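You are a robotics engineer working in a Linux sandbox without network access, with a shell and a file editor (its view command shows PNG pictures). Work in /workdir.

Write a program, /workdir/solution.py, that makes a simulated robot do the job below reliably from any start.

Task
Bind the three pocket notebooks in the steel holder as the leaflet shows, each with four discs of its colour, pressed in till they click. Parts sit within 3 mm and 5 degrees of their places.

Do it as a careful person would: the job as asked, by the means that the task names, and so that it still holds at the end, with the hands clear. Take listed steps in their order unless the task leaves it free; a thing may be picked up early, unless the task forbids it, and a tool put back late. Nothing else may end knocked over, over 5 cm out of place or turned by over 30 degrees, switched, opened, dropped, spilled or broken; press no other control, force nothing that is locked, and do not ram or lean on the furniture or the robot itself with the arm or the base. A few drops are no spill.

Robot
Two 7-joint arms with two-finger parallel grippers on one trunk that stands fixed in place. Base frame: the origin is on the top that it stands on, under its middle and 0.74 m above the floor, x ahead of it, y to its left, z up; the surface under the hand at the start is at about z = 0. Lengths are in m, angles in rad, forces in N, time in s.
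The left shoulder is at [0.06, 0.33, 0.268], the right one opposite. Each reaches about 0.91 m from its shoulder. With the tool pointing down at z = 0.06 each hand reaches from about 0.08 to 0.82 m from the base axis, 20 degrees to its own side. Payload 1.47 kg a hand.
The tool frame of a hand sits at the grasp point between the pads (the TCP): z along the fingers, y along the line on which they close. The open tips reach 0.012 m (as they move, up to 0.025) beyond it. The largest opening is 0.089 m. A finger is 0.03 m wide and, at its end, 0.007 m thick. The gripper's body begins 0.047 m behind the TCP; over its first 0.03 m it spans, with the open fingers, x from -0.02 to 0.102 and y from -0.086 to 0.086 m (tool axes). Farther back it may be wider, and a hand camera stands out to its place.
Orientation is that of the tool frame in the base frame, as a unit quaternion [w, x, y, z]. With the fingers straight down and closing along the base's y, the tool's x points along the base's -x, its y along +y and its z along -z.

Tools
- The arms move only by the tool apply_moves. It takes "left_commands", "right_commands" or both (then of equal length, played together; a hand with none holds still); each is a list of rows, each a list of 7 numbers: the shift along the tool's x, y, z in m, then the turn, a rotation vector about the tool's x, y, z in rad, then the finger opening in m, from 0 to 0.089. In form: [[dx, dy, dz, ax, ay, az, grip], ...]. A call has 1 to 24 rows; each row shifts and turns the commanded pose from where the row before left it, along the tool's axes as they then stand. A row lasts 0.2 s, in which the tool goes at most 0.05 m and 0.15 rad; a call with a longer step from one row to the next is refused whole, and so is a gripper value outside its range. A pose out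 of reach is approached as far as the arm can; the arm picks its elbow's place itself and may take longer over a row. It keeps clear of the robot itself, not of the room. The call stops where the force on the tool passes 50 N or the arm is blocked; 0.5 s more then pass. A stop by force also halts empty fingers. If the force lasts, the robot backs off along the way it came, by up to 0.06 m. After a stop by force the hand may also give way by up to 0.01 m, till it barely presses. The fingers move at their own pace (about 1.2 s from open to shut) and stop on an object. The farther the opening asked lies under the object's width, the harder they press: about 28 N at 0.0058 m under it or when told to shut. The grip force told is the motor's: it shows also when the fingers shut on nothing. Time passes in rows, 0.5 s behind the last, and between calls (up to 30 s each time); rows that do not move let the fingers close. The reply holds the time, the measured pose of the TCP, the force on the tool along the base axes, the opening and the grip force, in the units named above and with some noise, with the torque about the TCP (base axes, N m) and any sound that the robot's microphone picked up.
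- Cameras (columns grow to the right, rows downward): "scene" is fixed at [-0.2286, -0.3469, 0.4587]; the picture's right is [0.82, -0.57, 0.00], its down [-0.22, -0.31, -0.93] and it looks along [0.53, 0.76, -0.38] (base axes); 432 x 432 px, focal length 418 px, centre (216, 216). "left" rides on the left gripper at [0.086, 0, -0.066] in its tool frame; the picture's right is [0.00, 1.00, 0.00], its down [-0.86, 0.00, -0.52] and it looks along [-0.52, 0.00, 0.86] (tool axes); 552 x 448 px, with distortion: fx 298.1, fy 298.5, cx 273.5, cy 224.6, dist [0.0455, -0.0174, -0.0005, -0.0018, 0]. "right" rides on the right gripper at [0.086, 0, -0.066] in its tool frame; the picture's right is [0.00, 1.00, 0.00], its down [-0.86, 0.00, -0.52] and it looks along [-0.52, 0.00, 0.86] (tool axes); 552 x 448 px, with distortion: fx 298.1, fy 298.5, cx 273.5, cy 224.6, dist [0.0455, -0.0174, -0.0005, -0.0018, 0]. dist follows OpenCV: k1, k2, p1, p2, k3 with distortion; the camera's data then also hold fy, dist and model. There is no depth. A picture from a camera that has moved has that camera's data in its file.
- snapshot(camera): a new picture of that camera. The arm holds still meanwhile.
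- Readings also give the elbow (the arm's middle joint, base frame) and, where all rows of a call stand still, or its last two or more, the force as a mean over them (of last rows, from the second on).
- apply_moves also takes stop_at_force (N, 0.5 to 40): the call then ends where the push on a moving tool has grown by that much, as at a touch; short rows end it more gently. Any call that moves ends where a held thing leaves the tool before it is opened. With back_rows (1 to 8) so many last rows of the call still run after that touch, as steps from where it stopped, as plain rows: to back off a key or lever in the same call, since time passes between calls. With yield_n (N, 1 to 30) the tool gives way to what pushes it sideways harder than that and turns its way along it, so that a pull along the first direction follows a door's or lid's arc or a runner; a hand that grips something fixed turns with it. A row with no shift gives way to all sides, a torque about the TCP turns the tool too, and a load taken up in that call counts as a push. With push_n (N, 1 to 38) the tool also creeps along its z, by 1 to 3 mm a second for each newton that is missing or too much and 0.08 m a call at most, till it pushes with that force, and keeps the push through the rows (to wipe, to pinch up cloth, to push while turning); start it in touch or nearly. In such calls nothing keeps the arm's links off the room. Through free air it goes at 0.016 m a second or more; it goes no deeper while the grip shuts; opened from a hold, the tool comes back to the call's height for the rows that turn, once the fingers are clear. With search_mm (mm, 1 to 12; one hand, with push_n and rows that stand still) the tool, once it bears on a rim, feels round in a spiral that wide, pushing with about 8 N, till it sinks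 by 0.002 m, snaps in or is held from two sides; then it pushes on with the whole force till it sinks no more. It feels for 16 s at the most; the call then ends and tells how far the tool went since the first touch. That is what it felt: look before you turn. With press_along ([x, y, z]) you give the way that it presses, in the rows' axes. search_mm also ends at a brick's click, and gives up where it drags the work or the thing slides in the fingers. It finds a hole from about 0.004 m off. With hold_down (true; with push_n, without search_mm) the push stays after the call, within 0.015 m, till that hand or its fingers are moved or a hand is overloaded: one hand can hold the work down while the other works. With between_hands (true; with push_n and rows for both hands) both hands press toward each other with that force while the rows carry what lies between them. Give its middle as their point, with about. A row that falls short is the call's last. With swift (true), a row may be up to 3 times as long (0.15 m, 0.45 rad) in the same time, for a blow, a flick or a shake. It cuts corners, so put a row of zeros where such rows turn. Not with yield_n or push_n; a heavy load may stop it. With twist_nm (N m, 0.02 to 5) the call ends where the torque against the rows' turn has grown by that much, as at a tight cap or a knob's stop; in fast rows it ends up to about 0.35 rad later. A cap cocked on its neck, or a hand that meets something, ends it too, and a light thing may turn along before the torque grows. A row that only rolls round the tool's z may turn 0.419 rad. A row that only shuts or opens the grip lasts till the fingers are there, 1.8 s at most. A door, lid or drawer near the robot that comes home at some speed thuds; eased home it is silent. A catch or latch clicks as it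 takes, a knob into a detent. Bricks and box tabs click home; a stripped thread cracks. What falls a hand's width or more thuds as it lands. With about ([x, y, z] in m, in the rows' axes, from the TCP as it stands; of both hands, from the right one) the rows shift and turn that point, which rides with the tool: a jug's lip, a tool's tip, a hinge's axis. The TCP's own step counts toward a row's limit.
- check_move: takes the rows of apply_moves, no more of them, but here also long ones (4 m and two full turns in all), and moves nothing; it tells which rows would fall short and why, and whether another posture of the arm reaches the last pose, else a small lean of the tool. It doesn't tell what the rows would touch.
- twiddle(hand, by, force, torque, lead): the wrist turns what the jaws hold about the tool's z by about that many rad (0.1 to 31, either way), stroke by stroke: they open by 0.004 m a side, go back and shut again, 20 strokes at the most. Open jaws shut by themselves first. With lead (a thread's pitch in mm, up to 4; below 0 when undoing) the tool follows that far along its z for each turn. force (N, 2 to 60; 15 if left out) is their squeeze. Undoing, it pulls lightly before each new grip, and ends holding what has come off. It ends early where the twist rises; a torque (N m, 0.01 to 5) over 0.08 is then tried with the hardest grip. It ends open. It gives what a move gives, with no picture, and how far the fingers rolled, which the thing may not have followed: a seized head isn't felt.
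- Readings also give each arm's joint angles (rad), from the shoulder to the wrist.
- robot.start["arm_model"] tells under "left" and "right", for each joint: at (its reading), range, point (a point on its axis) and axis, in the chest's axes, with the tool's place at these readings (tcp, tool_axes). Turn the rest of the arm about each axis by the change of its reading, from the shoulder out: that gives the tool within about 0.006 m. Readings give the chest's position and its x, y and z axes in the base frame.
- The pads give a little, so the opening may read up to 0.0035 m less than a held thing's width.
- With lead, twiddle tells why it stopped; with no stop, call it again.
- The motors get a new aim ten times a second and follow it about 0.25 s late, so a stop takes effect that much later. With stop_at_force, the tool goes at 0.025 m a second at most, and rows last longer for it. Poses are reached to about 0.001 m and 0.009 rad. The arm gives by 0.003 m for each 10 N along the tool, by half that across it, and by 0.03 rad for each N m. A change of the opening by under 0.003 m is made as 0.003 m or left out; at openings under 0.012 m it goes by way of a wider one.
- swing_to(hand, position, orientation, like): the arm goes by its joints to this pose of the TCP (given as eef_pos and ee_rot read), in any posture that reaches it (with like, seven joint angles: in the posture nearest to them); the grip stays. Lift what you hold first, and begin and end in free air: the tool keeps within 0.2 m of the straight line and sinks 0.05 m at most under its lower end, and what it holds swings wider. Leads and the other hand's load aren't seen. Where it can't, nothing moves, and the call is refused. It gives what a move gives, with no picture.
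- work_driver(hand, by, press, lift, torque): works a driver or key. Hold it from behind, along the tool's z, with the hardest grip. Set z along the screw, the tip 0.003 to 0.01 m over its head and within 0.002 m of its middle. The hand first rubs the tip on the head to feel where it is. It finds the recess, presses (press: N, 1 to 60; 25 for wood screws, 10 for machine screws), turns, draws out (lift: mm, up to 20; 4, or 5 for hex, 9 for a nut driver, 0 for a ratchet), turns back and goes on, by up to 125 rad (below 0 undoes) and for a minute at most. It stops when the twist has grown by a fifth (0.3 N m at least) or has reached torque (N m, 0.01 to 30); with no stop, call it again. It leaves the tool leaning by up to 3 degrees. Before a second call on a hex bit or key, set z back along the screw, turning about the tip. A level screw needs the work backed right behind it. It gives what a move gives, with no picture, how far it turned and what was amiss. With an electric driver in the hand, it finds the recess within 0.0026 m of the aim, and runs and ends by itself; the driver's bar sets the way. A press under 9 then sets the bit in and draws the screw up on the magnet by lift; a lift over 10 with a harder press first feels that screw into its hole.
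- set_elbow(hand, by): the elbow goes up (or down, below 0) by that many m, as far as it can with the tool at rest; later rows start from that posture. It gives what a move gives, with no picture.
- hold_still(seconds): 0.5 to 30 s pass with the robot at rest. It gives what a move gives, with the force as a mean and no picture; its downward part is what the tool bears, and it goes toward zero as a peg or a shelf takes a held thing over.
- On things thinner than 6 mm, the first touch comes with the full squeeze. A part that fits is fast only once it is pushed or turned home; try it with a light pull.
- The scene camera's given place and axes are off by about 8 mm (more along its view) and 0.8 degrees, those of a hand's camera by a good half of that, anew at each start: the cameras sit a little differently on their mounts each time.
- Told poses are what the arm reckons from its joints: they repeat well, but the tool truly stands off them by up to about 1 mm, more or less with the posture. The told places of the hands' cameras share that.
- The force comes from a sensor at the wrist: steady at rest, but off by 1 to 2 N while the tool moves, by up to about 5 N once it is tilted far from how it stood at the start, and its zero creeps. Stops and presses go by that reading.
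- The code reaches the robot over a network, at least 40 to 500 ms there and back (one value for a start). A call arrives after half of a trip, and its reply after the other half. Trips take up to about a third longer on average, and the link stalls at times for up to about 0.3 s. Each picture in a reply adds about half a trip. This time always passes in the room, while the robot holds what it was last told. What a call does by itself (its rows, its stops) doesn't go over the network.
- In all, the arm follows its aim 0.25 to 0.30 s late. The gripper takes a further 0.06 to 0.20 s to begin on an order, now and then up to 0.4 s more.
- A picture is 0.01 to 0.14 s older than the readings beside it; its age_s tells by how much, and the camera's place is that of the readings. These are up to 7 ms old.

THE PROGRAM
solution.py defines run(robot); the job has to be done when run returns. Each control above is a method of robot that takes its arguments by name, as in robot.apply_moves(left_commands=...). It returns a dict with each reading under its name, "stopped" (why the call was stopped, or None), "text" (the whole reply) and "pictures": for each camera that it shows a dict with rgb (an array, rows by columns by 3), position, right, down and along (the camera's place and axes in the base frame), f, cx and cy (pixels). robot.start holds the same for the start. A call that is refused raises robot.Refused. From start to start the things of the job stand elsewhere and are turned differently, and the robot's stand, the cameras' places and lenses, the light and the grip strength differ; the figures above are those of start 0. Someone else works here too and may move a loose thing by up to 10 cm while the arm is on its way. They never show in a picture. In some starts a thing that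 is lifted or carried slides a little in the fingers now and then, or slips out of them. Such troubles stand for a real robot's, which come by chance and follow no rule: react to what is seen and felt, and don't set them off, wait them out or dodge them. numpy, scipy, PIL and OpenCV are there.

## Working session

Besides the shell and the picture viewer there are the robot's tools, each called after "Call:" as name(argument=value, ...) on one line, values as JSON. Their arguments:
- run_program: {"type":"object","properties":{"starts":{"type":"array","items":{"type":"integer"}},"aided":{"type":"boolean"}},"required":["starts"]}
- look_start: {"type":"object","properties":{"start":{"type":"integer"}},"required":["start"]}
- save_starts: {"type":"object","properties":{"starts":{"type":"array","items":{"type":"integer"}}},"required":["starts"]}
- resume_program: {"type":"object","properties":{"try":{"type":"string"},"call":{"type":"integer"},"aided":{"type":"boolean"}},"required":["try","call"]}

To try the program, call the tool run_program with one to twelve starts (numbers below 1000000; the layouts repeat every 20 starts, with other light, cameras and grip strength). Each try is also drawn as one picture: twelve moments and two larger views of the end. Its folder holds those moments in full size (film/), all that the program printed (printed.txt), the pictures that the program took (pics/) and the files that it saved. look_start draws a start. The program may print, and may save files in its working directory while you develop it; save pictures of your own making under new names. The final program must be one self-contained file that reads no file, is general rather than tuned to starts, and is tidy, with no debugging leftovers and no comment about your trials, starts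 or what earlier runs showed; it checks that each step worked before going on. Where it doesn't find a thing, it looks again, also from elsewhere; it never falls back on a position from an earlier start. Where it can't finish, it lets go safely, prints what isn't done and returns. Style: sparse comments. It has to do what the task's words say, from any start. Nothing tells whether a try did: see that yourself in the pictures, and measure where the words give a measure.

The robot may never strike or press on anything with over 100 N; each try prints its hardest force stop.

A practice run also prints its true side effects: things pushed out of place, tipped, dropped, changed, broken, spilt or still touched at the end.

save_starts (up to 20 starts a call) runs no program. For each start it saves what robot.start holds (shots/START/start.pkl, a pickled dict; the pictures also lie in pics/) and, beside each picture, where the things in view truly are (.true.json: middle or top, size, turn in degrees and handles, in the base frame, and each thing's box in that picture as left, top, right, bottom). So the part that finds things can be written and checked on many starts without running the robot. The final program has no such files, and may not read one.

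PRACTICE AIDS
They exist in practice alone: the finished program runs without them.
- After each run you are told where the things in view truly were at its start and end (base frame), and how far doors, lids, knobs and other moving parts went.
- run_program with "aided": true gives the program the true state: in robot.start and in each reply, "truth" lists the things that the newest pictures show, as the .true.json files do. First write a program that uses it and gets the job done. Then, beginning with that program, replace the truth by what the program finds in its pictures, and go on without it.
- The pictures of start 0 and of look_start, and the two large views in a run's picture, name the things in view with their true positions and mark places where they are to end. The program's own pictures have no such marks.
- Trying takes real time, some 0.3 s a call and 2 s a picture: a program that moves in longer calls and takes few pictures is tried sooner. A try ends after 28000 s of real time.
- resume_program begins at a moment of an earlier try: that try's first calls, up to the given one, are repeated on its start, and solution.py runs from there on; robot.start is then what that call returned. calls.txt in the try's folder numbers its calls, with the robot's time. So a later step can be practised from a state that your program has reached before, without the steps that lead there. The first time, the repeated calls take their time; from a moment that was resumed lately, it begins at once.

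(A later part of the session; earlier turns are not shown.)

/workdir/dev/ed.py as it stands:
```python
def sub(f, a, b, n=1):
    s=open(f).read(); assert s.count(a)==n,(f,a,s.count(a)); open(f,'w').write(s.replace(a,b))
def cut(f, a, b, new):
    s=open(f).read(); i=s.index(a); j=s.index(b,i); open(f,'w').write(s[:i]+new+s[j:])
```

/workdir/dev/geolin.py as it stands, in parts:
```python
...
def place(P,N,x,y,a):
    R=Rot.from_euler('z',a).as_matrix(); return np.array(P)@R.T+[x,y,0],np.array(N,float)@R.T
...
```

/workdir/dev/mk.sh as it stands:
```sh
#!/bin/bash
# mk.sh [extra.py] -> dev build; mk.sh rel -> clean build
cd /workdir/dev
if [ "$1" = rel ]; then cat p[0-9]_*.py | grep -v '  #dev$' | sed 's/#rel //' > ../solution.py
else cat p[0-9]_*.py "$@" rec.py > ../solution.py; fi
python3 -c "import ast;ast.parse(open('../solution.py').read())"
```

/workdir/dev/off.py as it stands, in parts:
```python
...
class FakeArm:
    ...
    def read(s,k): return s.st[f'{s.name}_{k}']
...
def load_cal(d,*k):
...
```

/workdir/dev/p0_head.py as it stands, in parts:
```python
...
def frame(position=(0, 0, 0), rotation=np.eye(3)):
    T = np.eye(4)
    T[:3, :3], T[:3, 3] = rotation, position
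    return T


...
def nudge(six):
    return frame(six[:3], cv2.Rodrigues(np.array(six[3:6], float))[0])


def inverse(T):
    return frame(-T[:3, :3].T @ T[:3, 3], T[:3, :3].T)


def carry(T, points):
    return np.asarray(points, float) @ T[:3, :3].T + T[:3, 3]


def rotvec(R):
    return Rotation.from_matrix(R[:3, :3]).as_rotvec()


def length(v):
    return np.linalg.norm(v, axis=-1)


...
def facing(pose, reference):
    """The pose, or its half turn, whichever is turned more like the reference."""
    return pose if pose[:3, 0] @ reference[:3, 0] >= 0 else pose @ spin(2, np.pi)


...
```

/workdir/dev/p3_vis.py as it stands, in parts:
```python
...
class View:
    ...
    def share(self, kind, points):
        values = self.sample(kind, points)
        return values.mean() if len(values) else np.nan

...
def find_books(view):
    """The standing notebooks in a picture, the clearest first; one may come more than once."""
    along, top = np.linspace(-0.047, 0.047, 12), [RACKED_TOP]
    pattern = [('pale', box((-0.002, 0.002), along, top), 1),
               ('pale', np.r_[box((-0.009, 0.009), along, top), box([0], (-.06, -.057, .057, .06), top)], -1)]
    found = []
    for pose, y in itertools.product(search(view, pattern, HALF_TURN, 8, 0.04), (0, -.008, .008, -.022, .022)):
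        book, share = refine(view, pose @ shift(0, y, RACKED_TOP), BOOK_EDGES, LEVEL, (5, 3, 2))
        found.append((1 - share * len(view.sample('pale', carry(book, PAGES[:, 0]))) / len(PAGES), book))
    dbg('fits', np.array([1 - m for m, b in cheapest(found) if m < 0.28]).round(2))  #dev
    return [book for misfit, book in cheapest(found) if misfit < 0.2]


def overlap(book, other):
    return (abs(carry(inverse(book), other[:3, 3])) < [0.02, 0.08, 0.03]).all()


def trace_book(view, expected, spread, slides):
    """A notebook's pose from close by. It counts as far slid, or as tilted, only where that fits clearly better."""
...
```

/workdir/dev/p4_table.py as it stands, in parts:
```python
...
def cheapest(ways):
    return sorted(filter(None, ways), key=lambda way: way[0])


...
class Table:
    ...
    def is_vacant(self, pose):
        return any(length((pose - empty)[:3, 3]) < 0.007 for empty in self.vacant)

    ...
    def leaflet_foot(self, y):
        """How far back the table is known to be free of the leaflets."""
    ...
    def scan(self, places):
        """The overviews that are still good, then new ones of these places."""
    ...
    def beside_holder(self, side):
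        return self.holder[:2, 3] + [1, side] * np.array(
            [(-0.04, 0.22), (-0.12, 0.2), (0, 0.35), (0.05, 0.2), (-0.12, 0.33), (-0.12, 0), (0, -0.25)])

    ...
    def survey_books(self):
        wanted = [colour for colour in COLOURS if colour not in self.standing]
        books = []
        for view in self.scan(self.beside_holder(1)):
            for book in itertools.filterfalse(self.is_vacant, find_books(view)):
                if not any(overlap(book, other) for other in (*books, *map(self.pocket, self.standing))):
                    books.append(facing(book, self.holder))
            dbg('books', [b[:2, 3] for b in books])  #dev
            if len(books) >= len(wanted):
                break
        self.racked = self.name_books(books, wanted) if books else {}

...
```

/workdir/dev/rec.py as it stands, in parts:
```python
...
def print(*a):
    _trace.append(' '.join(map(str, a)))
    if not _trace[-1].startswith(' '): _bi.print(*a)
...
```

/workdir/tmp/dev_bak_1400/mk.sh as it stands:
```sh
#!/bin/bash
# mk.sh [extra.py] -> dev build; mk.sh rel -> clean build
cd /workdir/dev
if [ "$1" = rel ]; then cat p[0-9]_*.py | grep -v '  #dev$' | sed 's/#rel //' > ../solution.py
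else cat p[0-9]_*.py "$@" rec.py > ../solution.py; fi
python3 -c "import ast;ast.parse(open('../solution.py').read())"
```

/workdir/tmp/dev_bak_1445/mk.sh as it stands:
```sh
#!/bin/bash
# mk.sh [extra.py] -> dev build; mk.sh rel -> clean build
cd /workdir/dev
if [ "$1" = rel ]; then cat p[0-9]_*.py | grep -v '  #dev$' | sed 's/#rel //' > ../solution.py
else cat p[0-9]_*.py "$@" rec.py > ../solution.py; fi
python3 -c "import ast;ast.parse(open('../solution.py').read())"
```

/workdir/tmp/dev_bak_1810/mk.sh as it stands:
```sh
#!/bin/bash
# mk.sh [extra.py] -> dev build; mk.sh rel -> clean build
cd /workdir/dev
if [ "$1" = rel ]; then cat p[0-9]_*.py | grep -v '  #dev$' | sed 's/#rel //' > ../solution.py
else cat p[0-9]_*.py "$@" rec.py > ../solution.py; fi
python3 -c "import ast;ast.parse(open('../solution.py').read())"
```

```bash
cd /workdir/dev; cat > /tmp/e.py <<'EOF'
exec(open('/workdir/dev/ed.py').read())
sub('p3_vis.py','"""The standing notebooks in a picture, the clearest first; one may come more than once."""','"""The standing notebooks in a picture, each with its misfit; one may come more than once."""')
sub('p3_vis.py','return [book for misfit, book in cheapest(found) if misfit < 0.2]','return [(misfit, book) for misfit, book in found if misfit < 0.2]')
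cut('p4_table.py','        books = []\n        for view in self.scan(self.beside_holder(1))','            dbg(\'books\'','''        sightings, books = [], []
        for view in self.scan(self.beside_holder(1)):
            sightings, books = cheapest(sightings + find_books(view)), []
            for _, book in sightings:
                taken = any(overlap(book, other) for other in (*books, *map(self.pocket, self.standing)))
                if not (taken or self.is_vacant(book)):
                    books.append(facing(book, self.holder))
''')
EOF
python3 /tmp/e.py; cat > t34.py <<'EOF'
exec(open('/workdir/dev/off.py').read())
from multiprocessing import Pool
def dbg(*a): pass
def one(d):
    try: lines=open(d+'/trace.txt').read().split('\n')
    except: return []
    want={}
    for l in lines:
        m=re.match(r'  #(\d+) snapshot',l)
        if m: n=int(m[1])
        if l.startswith('    in hand') and "'pock'" in l and l.count('[')>=5:
            b=re.findall(r'\[([^\[\]]*?)\]',l); want[n]=(np.array(b[2].split(),float),np.array(eval(b[3])))
    if not want: return []
    vs,arms,log,holder=load_cal(d,lambda n,o,p:n in want); out=[]
    for v in vs:
        e,t=want[v.n]; E=frame(e+.037*Z,holder[:3,:3])
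        b,s=trace_book(v,E,[.001,.005,.005,0,0,0],SLIDES)
        out.append((d[-11:],v.n,t-e,carry(b,-.037*Z)-t,rotvec(inverse(E)@b)[0],s))
    return out
if __name__=='__main__':
    R=sum(Pool(8).map(one,sorted(glob.glob('/workdir/runs/0[24][0-9]_*'))),[])
    print(len(R))
    for r in R:
        if length(r[2])>.003 or length(r[3])>.003 or r[5]<.7: print(*r)
EOF
python3 t34.py
```

```text
126
020_start21 54 [-0.001  -0.0001 -0.0051] [0.0006 0.0006 0.0002] 0.0 0.8947368421052632
020_start21 86 [-0.0006 -0.0001  0.    ] [0.0003 0.0007 0.0011] 0.0 0.6666666666666666
020_start27 31 [0.001  0.0003 0.    ] [-0.0007  0.      0.    ] 0.0 0.6896551724137931
020_start27 51 [0.0006 0.0007 0.0001] [ 0.0001 -0.0006 -0.0002] 0.0 0.6896551724137931
020_start27 71 [ 0.0004  0.001  -0.0001] [ 0.0001 -0.0018  0.0003] 0.0 0.6333333333333333
020_start28 29 [0.0011 0.0003 0.0006] [-0.0008  0.0002 -0.0002] 0.0 0.6153846153846154
020_start28 69 [ 0.0016  0.0011 -0.0042] [-0.002  -0.0009  0.0011] 0.0 0.6190476190476191
020_start35 51 [-0.0006 -0.0001  0.    ] [0.0002 0.0003 0.0002] 0.0 0.6363636363636364
020_start36 33 [ 0.0007 -0.001  -0.0003] [-0.0003  0.      0.0004] 0.0 0.5675675675675675
020_start38 31 [0.0004 0.0009 0.    ] [-0.0005 -0.0012  0.0007] 0.0 0.5319148936170213
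021_start16 49 [-0.0007  0.0254  0.0002] [-0.0003 -0.0264  0.0005] 0.0 0.46511627906976744
021_start16 151 [ 0.0006 -0.0263 -0.0002] [-0.0001  0.0257  0.0005] 0.0 0.40476190476190477
021_start16 215 [ 0.0001 -0.0256  0.0001] [-0.0003  0.0249  0.0004] 0.0 0.4
021_start16 280 [ 0.0001 -0.0258  0.0005] [-0.0005  0.0257 -0.0002] 0.0 0.37777777777777777
023_start15 32 [-0.002   0.0015  0.0007] [ 0.0012 -0.0008  0.0001] 0.0 0.6842105263157895
023_start15 52 [-0.0013  0.0009  0.0004] [ 0.0009 -0.0002  0.0005] 0.0 0.6842105263157895
023_start15 183 [-0.0006 -0.0274 -0.0041] [0.0005 0.0246 0.0006] 0.0 0.5217391304347826
023_start15 260 [-0.0018  0.0245 -0.0042] [ 0.0014 -0.0018  0.001 ] 0.0 0.825
024_start16 74 [-0.0002  0.0007 -0.0007] [-0.0002 -0.0023  0.0021] 0.0 0.5882352941176471
025_start14 73 [ 0.0006 -0.0005  0.0013] [-0.0004 -0.0005 -0.001 ] 0.0 0.6875
026_start15 32 [-0.0019  0.0017  0.0006] [ 0.0017 -0.0008  0.0001] 0.0 0.6666666666666666
027_start23 31 [0.     0.0012 0.0003] [ 0.0007 -0.0007  0.0004] 0.0 0.6086956521739131
027_start23 57 [ 0.0007 -0.0002  0.0001] [-0.0009  0.0008 -0.0002] 0.0 0.5454545454545454
027_start23 79 [-0.0002  0.0012  0.    ] [ 0.0001 -0.0006  0.0001] 0.0 0.6818181818181818
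027_start24 60 [0.0002 0.0003 0.    ] [-0.0004 -0.0005 -0.0001] 0.0 0.6842105263157895
027_start31 31 [-0.0003  0.0005  0.0002] [ 0.0006 -0.0008  0.0004] 0.0 0.6764705882352942
027_start31 51 [ 0.0004  0.0004 -0.0061] [ 0.0001 -0.0006  0.0003] 0.0 0.7619047619047619
027_start31 83 [0.0001 0.0005 0.0001] [ 0.0005 -0.0009  0.0002] 0.0 0.5757575757575758
027_start37 53 [ 0.001  -0.0006 -0.0039] [-0.0009  0.0001  0.0002] 0.0 0.8181818181818182
027_start39 62 [0.0007 0.     0.0001] [-0.0004 -0.0004  0.0001] 0.0 0.5675675675675675
043_start49 63 [ 0.0002 -0.0021  0.0002] [-0.0001  0.0009  0.0014] 0.0 0.5714285714285714
043_start54 52 [ 0.0006 -0.0014 -0.019 ] [-0.0006 -0.0006  0.0003] 0.0 0.8666666666666667
043_start54 125 [ 0.0008  0.0022 -0.0078] [-0.0011  0.0001  0.    ] 0.0 0.8292682926829268
043_start57 33 [ 0.0017 -0.0022  0.0007] [-0.0005  0.0007  0.0005] 0.0 0.5909090909090909
043_start57 60 [ 0.0004 -0.0022 -0.0001] [-0.0001  0.0013  0.001 ] 0.0 0.6363636363636364
043_start57 80 [ 0.     -0.0019  0.0001] [-0.0006  0.001   0.0007] 0.0 0.6086956521739131
043_start58 31 [-0.0004  0.0012 -0.0001] [ 0.     -0.0009  0.0003] 0.0 0.52
043_start59 51 [-0.0002  0.0254  0.    ] [ 0.0004 -0.0269  0.0012] 0.0 0.7
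043_start63 31 [ 0.0004  0.0004 -0.0188] [ 0.0002 -0.0005  0.0002] 0.0 1.0
043_start63 147 [-0.0007 -0.001  -0.004 ] [ 0.     -0.0004  0.0007] 0.0 0.7727272727272727
```

```bash
cd /workdir/dev; cat x_rest.py; ./mk.sh x_rest.py; grep -n "#73[0-9] \|#74[0-9] " /workdir/runs/038_start51/trace.txt | cut -c1-200
```

```text
def run(robot):
    job = Job(robot)
    job.standing = set(COLOURS)
    try:
        for arm in job.arms: arm.set_grip(OPEN); arm.rise()
        job.survey_holder(); job.survey_discs()
        job.fitted = set(job.open_slots())
        for arm in job.arms: job.prepare(arm)
        job.inspect()
        print('open', job.open_slots())
        for place in job.open_slots():
            with suppress(Trouble):
                job.persist(job.fit_disc, *place, survey=job.survey_discs)
            job.free_hands()
    except Trouble as t: print('T', t)
    job.leave()
    print('open', job.open_slots())


def find_holder(view):
    b = [t['centre'] for t in _truth if t['name'].startswith('pock')]
    return (frame((*np.mean(b, 0)[:2], 0)), 1) if len(b) == 3 else (frame(), 0)
959:  #730 swing l t1038 0  [0.381, 0.4248, 0.258] F [0.2, 0.2, 0.6] op 0.0883 0.1 q [-0.3, -0.5, 0.02, 2.42, -0.01, 1.2, -1.14] dq 0.01 
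960:  #731 swing l t1040 0  [0.1113, 0.6251, 0.3282] F [0.2, -0.1, 0.5] op 0.0883 0.1 q [-1.36, -0.62, -0.03, 2.3, -0.02, 1.45, 0.02] dq 0.04 
961:  #732 swing r t1042 0  [0.2879, 0.0674, 0.1853] F [-1.0, -0.4, -0.7] op 0.0887 0.1 q [0.87, 0.05, 0.19, 2.1, -0.02, 1.04, -0.11] dq 0.08 
962:  #733 snapshot right
963:  #734 swing r t1046 0  [0.2877, 0.0747, 0.1864] F [0.0, -0.4, -0.5] op 0.0887 0.0 q [0.86, 0.02, 0.18, 2.15, 0.05, 0.96, 1.8] dq 0.08 
964:  #735 snapshot right
969:   at fit_disc ('blue', 3) #735 []
970:  #736 swing r t1050 0  [0.3532, -0.3902, 0.3284] F [0.2, -0.3, -0.4] op 0.0887 0.0 q [-0.19, -0.61, -0.01, 2.3, -0.0, 1.46, 0.01] dq 0.01 
971:  #737 swing l t1052 0  [0.2933, 0.3421, 0.2187] F [0.2, 0.1, 0.6] op 0.0883 0.1 q [-0.13, -1.09, -0.02, 2.89, 0.1, 1.17, -0.57] dq 0.02 
972:  #738 snapshot left
974:  #739 swing l t1054 0  [0.2446, 0.1106, 0.3152] F [0.0, -0.3, 0.6] op 0.0883 0.1 q [0.74, -0.8, 0.01, 2.48, 0.15, 1.32, -0.85] dq 0.01 
975:  #740 snapshot left
976:  #741 swing l t1056 0  [0.2908, 0.0757, 0.1856] F [0.0, 0.5, 0.7] op 0.0883 0.0 q [0.8, -0.35, 0.05, 2.51, -0.02, 1.02, -0.71] dq 0.02 
977:  #742 snapshot left
978:  #743 swing l t1058 0  [0.3775, 0.423, 0.2576] F [-0.1, -0.1, 0.6] op 0.0883 0.0 q [-0.29, -0.48, 0.01, 2.4, -0.01, 1.24, -0.35] dq 0.01 
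979:  #744 swing l t1060 0  [0.1103, 0.6249, 0.3275] F [-0.1, -0.1, 0.3] op 0.0883 0.1 q [-1.35, -0.62, -0.04, 2.31, -0.02, 1.45, 0.02] dq 0.05 
980:  #745 swing r t1063 0  [0.2894, 0.0666, 0.1857] F [0.1, -0.3, -0.1] op 0.0887 0.0 q [0.82, 0.04, 0.23, 2.11, -0.02, 1.04, -0.11] dq 0.12 
981:  #746 snapshot right
982:  #747 swing r t1066 0  [0.2951, 0.0683, 0.1862] F [0.1, -0.4, -0.3] op 0.0887 0.0 q [0.78, 0.02, 0.28, 2.15, -0.07, 0.97, -1.65] dq 0.58 
983:  #748 snapshot right
987:  #749 apply r t1069 2  [0.2945, 0.0693, 0.186] F [0.1, -0.6, -0.2] op 0.0376 0.2  
```

Call:
resume_program(try="038_start51", call=735, aided=true)

```text
start 51: the program ran to its end; ended at 1644 s after 397 calls; force stops 0; side effects: none; picture: runs/044_start51/film.png
truly, at the start (base frame, m): pocket notebook middle [0.32, 0.543, 0.049], turned -120.0 degrees; pocket notebook middle [0.376, 0.51, 0.049], turned -120.0 degrees; pocket notebook middle [0.264, 0.576, 0.049], turned -120.0 degrees; binding disc middle [0.222, 0.112, 0.026], turned -55.0 degrees; binding disc middle [0.288, 0.019, 0.026], turned -55.0 degrees; binding disc middle [0.316, 0.086, 0.026], turned -55.0 degrees; binding disc middle [0.345, 0.152, 0.026], turned -55.0 degrees; binding disc middle [0.266, 0.05, 0.026], turned -55.0 degrees; binding disc middle [0.273, 0.148, 0.026], turned -55.0 degrees; binding disc middle [0.338, 0.054, 0.026], turned -55.0 degrees; binding disc middle [0.324, 0.183, 0.026], turned -55.0 degrees; binding disc middle [0.244, 0.081, 0.026], turned -55.0 degrees; binding disc middle [0.295, 0.117, 0.026], turned -55.0 degrees; binding disc middle [0.367, 0.121, 0.026], turned -55.0 degrees; binding disc middle [0.389, 0.09, 0.026], turned -55.0 degrees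; thumb nut middle [0.407, -0.06, 0.017], turned 90.0 degrees
truly, at the end (base frame, m): pocket notebook middle [0.272, 0.324, 0.045], turned -90.0 degrees; pocket notebook middle [0.337, 0.325, 0.045], turned -90.0 degrees; pocket notebook middle [0.402, 0.324, 0.045], turned -90.0 degrees; binding disc middle [0.272, 0.362, 0.088], turned -90.0 degrees; binding disc middle [0.272, 0.337, 0.088], turned -90.0 degrees; binding disc middle [0.272, 0.312, 0.088], turned -90.0 degrees; binding disc middle [0.272, 0.286, 0.088], turned -90.0 degrees; binding disc middle [0.337, 0.338, 0.088], turned -90.0 degrees; binding disc middle [0.337, 0.363, 0.088], turned -90.0 degrees; binding disc middle [0.337, 0.312, 0.088], turned -90.0 degrees; binding disc middle [0.337, 0.287, 0.088], turned -90.0 degrees; binding disc middle [0.402, 0.362, 0.088], turned -90.0 degrees; binding disc middle [0.402, 0.312, 0.088], turned -89.0 degrees; binding disc middle [0.373, 0.114, 0.022], turned -165.0 degrees; binding disc middle [0.402, 0.286, 0.088], turned -90.0 degrees; short punch pin middle [0.402, -0.307, 0.03], turned -90.0 degrees
open [('blue', 2), ('blue', 3)]
stray blue [0.2906 0.07   0.0182] tilt 2 share 0.95 [('bind', [0.29, 0.071, 0.016], -65.0, 89)]
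ways 0 0 31 [('right', np.float64(1.41))] #46
setback: the fallen blue disc is jammed
stray blue [0.2911 0.0696 0.0173] tilt 3 share 0.95 [('bind', [0.291, 0.07, 0.017], -46.0, 88)]
ways 0 0 33 [('right', np.float64(1.4))] #84
setback: the fallen blue disc is jammed
stray blue [0.2933 0.0692 0.0161] tilt 2 share 0.97 [('bind', [0.293, 0.07, 0.017], -39.0, 88)]
ways 0 0 34 [('right', np.float64(1.35))] #120
setback: the fallen blue disc is jammed
stray blue [0.2933 0.0686 0.0164] tilt 3 share 0.97 [('bind', [0.293, 0.069, 0.017], -37.0, 88)]
ways 0 0 34 [('right', np.float64(1.33))] #154
setback: the fallen blue disc is jammed
stray blue [0.294  0.068  0.0167] tilt 3 share 0.97 [('bind', [0.293, 0.069, 0.018], -27.0, 88)]
ways 0 0 34 [('right', np.float64(1.31))] #188
setback: the fallen blue disc is jammed
stray blue [0.2948 0.0676 0.0171] tilt 3 share 0.98 [('bind', [0.294, 0.068, 0.018], -25.0, 88)]
ways 0 0 34 [('right', np.float64(1.31))] #222
setback: the fallen blue disc is jammed
stray blue [0.2967 0.068  0.0184] tilt 3 share 0.99 [('bind', [0.296, 0.069, 0.018], -24.0, 89)]
ways 0 0 34 [('left', np.float64(1.26))] #247
setback: the fallen blue disc is jammed
stray blue [0.2965 0.0681 0.0192] tilt 3 share 1.00 [('bind', [0.296, 0.069, 0.019], -33.0, 88)]
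ways 0 0 34 [('left', np.float64(1.27))] #281
setback: the fallen blue disc is jammed
stray blue [0.2965 0.0678 0.0204] tilt 3 share 1.00 [('bind', [0.296, 0.069, 0.02], -35.0, 88)]
ways 0 0 34 [('left', np.float64(1.27))] #315
setback: the fallen blue disc had to be moved into the open
stray blue [0.3886 0.0226 0.0021] tilt 2 share 1.00 [('bind', [0.388, 0.024, 0.003], -34.0, 90)]
ways 0 66 66 [('right', np.float64(0.26))] #359
open [('blue', 2)]
```

```bash
cd /workdir/dev; ./mk.sh rel; wc ../solution.py; awk 'length>120{print FILENAME": "FNR": "length}' ../solution.py | wc -l; awk 'length>120{print FNR": "$0}' ../solution.py; python3 - <<'EOF'
import ast,re,collections
s=open('/workdir/solution.py').read(); t=ast.parse(s)
names=collections.Counter(re.findall(r'[A-Za-z_][A-Za-z_0-9]*',s))
for n in ast.walk(t):
    if isinstance(n,(ast.FunctionDef,ast.ClassDef)) and names[n.name]<2: print('unused def',n.name)
    if isinstance(n,ast.Name) and isinstance(n.ctx,ast.Store) and names[n.id]<2: print('unused name',n.id)
    if isinstance(n,ast.Attribute) and isinstance(n.ctx,ast.Store) and names[n.attr]<2: print('unused attr',n.attr)
for f in ast.walk(t):
    if isinstance(f,ast.FunctionDef):
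        st={n.id for n in ast.walk(f) if isinstance(n,ast.Name) and isinstance(n.ctx,ast.Store)}|{a.arg for a in f.args.args}
        ld={n.id for n in ast.walk(f) if isinstance(n,ast.Name) and isinstance(n.ctx,ast.Load)}
        if st-ld-{'_','self'}: print(f.name,st-ld-{'_','self'})
print([w for w in ('dbg','true_near','odd_things','truth') if w in names])
EOF
./mk.sh
```

```text
 1471  8411 70946 ../solution.py
7
243:         columns = np.array([[*arm.kin.shoulder[:2], z, 0.055] for arm in self.job.arms for z in np.arange(.03, .3, .03)])
498:         self.tints = {'red': 3.3 * (r - 1.6 * g + 0.6 * b) / (top + 25), 'blue': 2.7 * (b - np.maximum(r, g)) / (top + 25),
653:         inside, outside = (carry(inverse(mount), shape[:, 0] + s * 0.0012 * shape[:, 2]) - shifts[:, None] for s in (-1, 1))
658:     tracks = [(view, finger_edges(view.opening), 'dark', lambda x: inverse(mount @ nudge(guess + x[:6]))) for view in views]
777:     """The pose, z along its upward normal, at which a flat part touches each view's planes, and the share it touches."""
790:     fits = [least_squares(cost, np.r_[place, start, rest], loss='cauchy', x_scale=np.r_[1, 1, 1, 50, 50, 50, rest + 1000],
1048:                 if 0.03 < place[0] < self.leaflet_foot(place[1]) + 0.05 and all(length(place - at) > 0.02 for at in tried):
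unused def run
[]
```

Call:
run_program(starts=[54,59,63], aided=true)

```text
start 54: the program ran to its end; ended at 508 s after 347 calls; force stops 0; side effects: none; picture: runs/045_start54/film.png
truly, at the start (base frame, m): pocket notebook middle [0.302, 0.514, 0.049], turned -102.0 degrees; pocket notebook middle [0.366, 0.501, 0.049], turned -102.0 degrees; binding disc middle [0.254, 0.162, 0.026], turned -88.0 degrees; binding disc middle [0.259, 0.048, 0.026], turned -88.0 degrees; binding disc middle [0.32, 0.089, 0.026], turned -88.0 degrees; binding disc middle [0.38, 0.129, 0.026], turned -88.0 degrees; binding disc middle [0.258, 0.086, 0.026], turned -88.0 degrees; binding disc middle [0.316, 0.165, 0.026], turned -88.0 degrees; binding disc middle [0.321, 0.051, 0.026], turned -88.0 degrees; binding disc middle [0.378, 0.167, 0.026], turned -88.0 degrees; binding disc middle [0.256, 0.124, 0.026], turned -88.0 degrees; binding disc middle [0.318, 0.127, 0.026], turned -88.0 degrees; binding disc middle [0.381, 0.091, 0.026], turned -88.0 degrees; binding disc middle [0.383, 0.054, 0.026], turned -88.0 degrees; thumb nut middle [0.357, -0.06, 0.017], turned 90.0 degrees; disc rack middle [0.317, 0.108, 0.01], turned -88.0 degrees
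truly, at the end (base frame, m): pocket notebook middle [0.222, 0.324, 0.045], turned -90.0 degrees; pocket notebook middle [0.287, 0.324, 0.045], turned -90.0 degrees; pocket notebook middle [0.351, 0.325, 0.045], turned -90.0 degrees; binding disc middle [0.222, 0.337, 0.088], turned -90.0 degrees; binding disc middle [0.222, 0.312, 0.088], turned -90.0 degrees; binding disc middle [0.222, 0.286, 0.088], turned -90.0 degrees; binding disc middle [0.222, 0.362, 0.088], turned 90.0 degrees; binding disc middle [0.287, 0.337, 0.088], turned -90.0 degrees; binding disc middle [0.287, 0.286, 0.088], turned -90.0 degrees; binding disc middle [0.287, 0.312, 0.088], turned -90.0 degrees; binding disc middle [0.287, 0.363, 0.088], turned 90.0 degrees; binding disc middle [0.351, 0.312, 0.088], turned -90.0 degrees; binding disc middle [0.351, 0.286, 0.088], turned -90.0 degrees; binding disc middle [0.351, 0.363, 0.088], turned 90.0 degrees; binding disc middle [0.351, 0.337, 0.088], turned -90.0 degrees; short punch pin middle [0.352, -0.307, 0.03], turned -90.0 degrees
slid blue [ 0.2  0.3 -5.2] 0.0
all three notebooks are bound

start 59: the program ran to its end; ended at 460 s after 348 calls; force stops 0; side effects: none; picture: runs/045_start59/film.png
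truly, at the start (base frame, m): pocket notebook middle [0.19, 0.482, 0.049], turned -64.0 degrees; pocket notebook middle [0.248, 0.511, 0.049], turned -64.0 degrees; pocket notebook middle [0.131, 0.453, 0.049], turned -64.0 degrees; binding disc middle [0.19, 0.178, 0.026], turned -104.0 degrees; binding disc middle [0.162, 0.068, 0.026], turned -104.0 degrees; binding disc middle [0.232, 0.089, 0.026], turned -104.0 degrees; binding disc middle [0.301, 0.111, 0.026], turned -104.0 degrees; binding disc middle [0.172, 0.105, 0.026], turned -104.0 degrees; binding disc middle [0.251, 0.163, 0.026], turned -104.0 degrees; binding disc middle [0.222, 0.053, 0.026], turned -104.0 degrees; binding disc middle [0.311, 0.148, 0.026], turned -104.0 degrees; binding disc middle [0.181, 0.142, 0.026], turned -104.0 degrees; binding disc middle [0.241, 0.126, 0.026], turned -104.0 degrees; binding disc middle [0.292, 0.074, 0.026], turned -104.0 degrees; binding disc middle [0.282, 0.037, 0.026], turned -104.0 degrees; thumb nut middle [0.357, -0.06, 0.017], turned 90.0 degrees
truly, at the end (base frame, m): pocket notebook middle [0.222, 0.324, 0.045], turned -90.0 degrees; pocket notebook middle [0.287, 0.326, 0.045], turned -90.0 degrees; pocket notebook middle [0.352, 0.324, 0.045], turned -90.0 degrees; binding disc middle [0.222, 0.363, 0.088], turned -90.0 degrees; binding disc middle [0.222, 0.337, 0.088], turned -90.0 degrees; binding disc middle [0.222, 0.312, 0.088], turned -90.0 degrees; binding disc middle [0.222, 0.286, 0.088], turned -90.0 degrees; binding disc middle [0.287, 0.364, 0.088], turned -90.0 degrees; binding disc middle [0.287, 0.313, 0.088], turned -90.0 degrees; binding disc middle [0.287, 0.288, 0.088], turned -90.0 degrees; binding disc middle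 [0.287, 0.338, 0.088], turned -90.0 degrees; binding disc middle [0.352, 0.363, 0.088], turned 90.0 degrees; binding disc middle [0.352, 0.337, 0.088], turned -90.0 degrees; binding disc middle [0.352, 0.286, 0.088], turned -90.0 degrees; binding disc middle [0.352, 0.312, 0.088], turned -90.0 degrees; short punch pin middle [0.352, -0.307, 0.03], turned -90.0 degrees
all three notebooks are bound

start 63: the program ran to its end; ended at 625 s after 388 calls; force stops 0; side effects: none; picture: runs/045_start63/film.png
truly, at the start (base frame, m): pocket notebook middle [0.333, 0.292, 0.049], turned -81.0 degrees; pocket notebook middle [0.397, 0.303, 0.049], turned -81.0 degrees; pocket notebook middle [0.269, 0.282, 0.049], turned -81.0 degrees; binding disc middle [0.189, -0.045, 0.026], turned -128.0 degrees; binding disc middle [0.119, -0.136, 0.026], turned -128.0 degrees; binding disc middle [0.191, -0.143, 0.026], turned -128.0 degrees; binding disc middle [0.264, -0.151, 0.026], turned -128.0 degrees; binding disc middle [0.142, -0.106, 0.026], turned -128.0 degrees; binding disc middle [0.238, -0.083, 0.026], turned -128.0 degrees; binding disc middle [0.168, -0.173, 0.026], turned -128.0 degrees; binding disc middle [0.287, -0.121, 0.026], turned -128.0 degrees; binding disc middle [0.165, -0.075, 0.026], turned -128.0 degrees; binding disc middle [0.215, -0.113, 0.026], turned -128.0 degrees; binding disc middle [0.241, -0.181, 0.026], turned -128.0 degrees; binding disc middle [0.217, -0.211, 0.026], turned -128.0 degrees; leaflet middle [0.577, 0.016, 0.133], turned -94.0 degrees
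truly, at the end (base frame, m): pocket notebook middle [0.222, 0.076, 0.045], turned -90.0 degrees; pocket notebook middle [0.287, 0.074, 0.045], turned -90.0 degrees; pocket notebook middle [0.352, 0.074, 0.045], turned -90.0 degrees; binding disc middle [0.222, 0.037, 0.088], turned -90.0 degrees; binding disc middle [0.222, 0.114, 0.088], turned -90.0 degrees; binding disc middle [0.222, 0.063, 0.088], turned -90.0 degrees; binding disc middle [0.222, 0.088, 0.088], turned -90.0 degrees; binding disc middle [0.287, 0.036, 0.088], turned -90.0 degrees; binding disc middle [0.287, 0.062, 0.088], turned -90.0 degrees; binding disc middle [0.287, 0.113, 0.088], turned -90.0 degrees; binding disc middle [0.287, 0.087, 0.088], turned -90.0 degrees; binding disc middle [0.352, 0.036, 0.088], turned 90.0 degrees; binding disc middle [0.352, 0.062, 0.088], turned -90.0 degrees; binding disc middle [0.352, 0.087, 0.088], turned -90.0 degrees; binding disc middle [0.352, 0.112, 0.088], turned -90.0 degrees; short punch pin middle [0.352, -0.449, 0.03], turned -90.0 degrees
setback: the right hand lost its part
all three notebooks are bound
```

View /workdir/runs/045_start63/film.png

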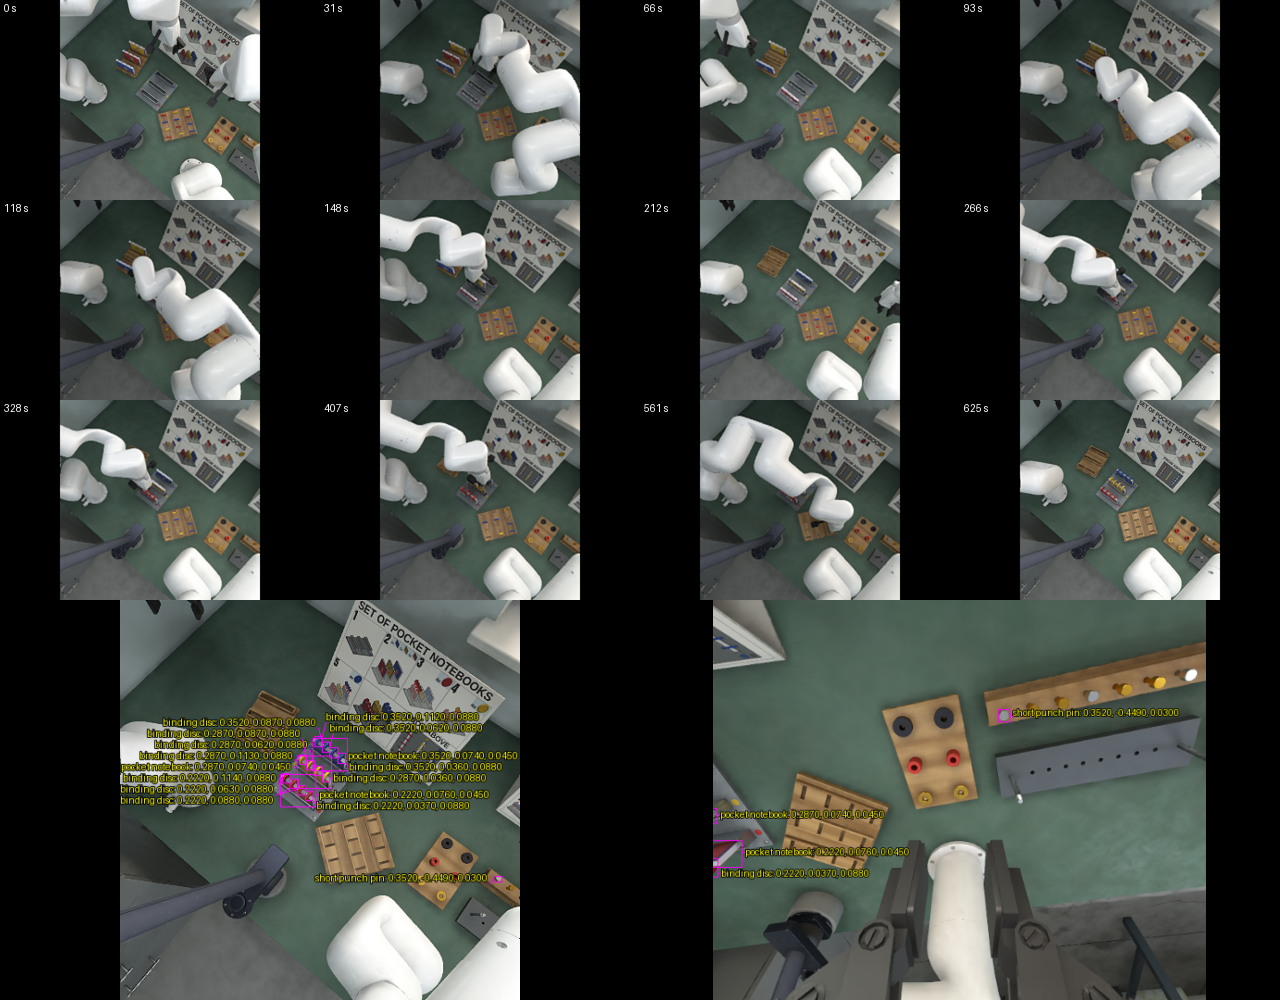

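```bash
cd /workdir/dev; cat > /tmp/e.py <<'EOF'
exec(open('/workdir/dev/ed.py').read())
sub('p2_arm.py','''        columns = np.array([[*arm.kin.shoulder[:2], z, 0.055] for arm in self.job.arms for z in np.arange(.03, .3, .03)])
''','''        columns = np.array([[*arm.kin.shoulder[:2], z, 0.055]
                            for arm in self.job.arms for z in np.arange(0.03, 0.3, 0.03)])
''')
sub('p3_vis.py','''/ (top + 25), 'blue': 2.7''','''/ (top + 25),
                      'blue': 2.7''')
sub('p3_vis.py','''- shifts[:, None] for s in (-1, 1))''','''- shifts[:, None]
                           for s in (-1, 1))''')
sub('p3_vis.py','''nudge(guess + x[:6]))) for view in views]''','''nudge(guess + x[:6])))
              for view in views]''')
sub('p3_vis.py','''"""The pose, z along its upward normal, at which a flat part touches each view's planes, and the share it touches."""''','''"""The pose, z along its upward normal, at which a flat part touches most planes, and their share."""''')
sub('p3_vis.py','''loss='cauchy', x_scale=np.r_[1, 1, 1, 50, 50, 50, rest + 1000],
                          max_nfev=60) for''','''loss='cauchy', max_nfev=60,
                          x_scale=np.r_[1, 1, 1, 50, 50, 50, rest + 1000]) for''')
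sub('p4_table.py','''                if 0.03 < place[0] < self.leaflet_foot(place[1]) + 0.05 and all(length(place - at) > 0.02 for at in tried):
''','''                on_table = 0.03 < place[0] < self.leaflet_foot(place[1]) + 0.05
                if on_table and all(length(place - at) > 0.02 for at in tried):
''')
EOF
python3 /tmp/e.py; ./mk.sh
```

```text
(no output)
```

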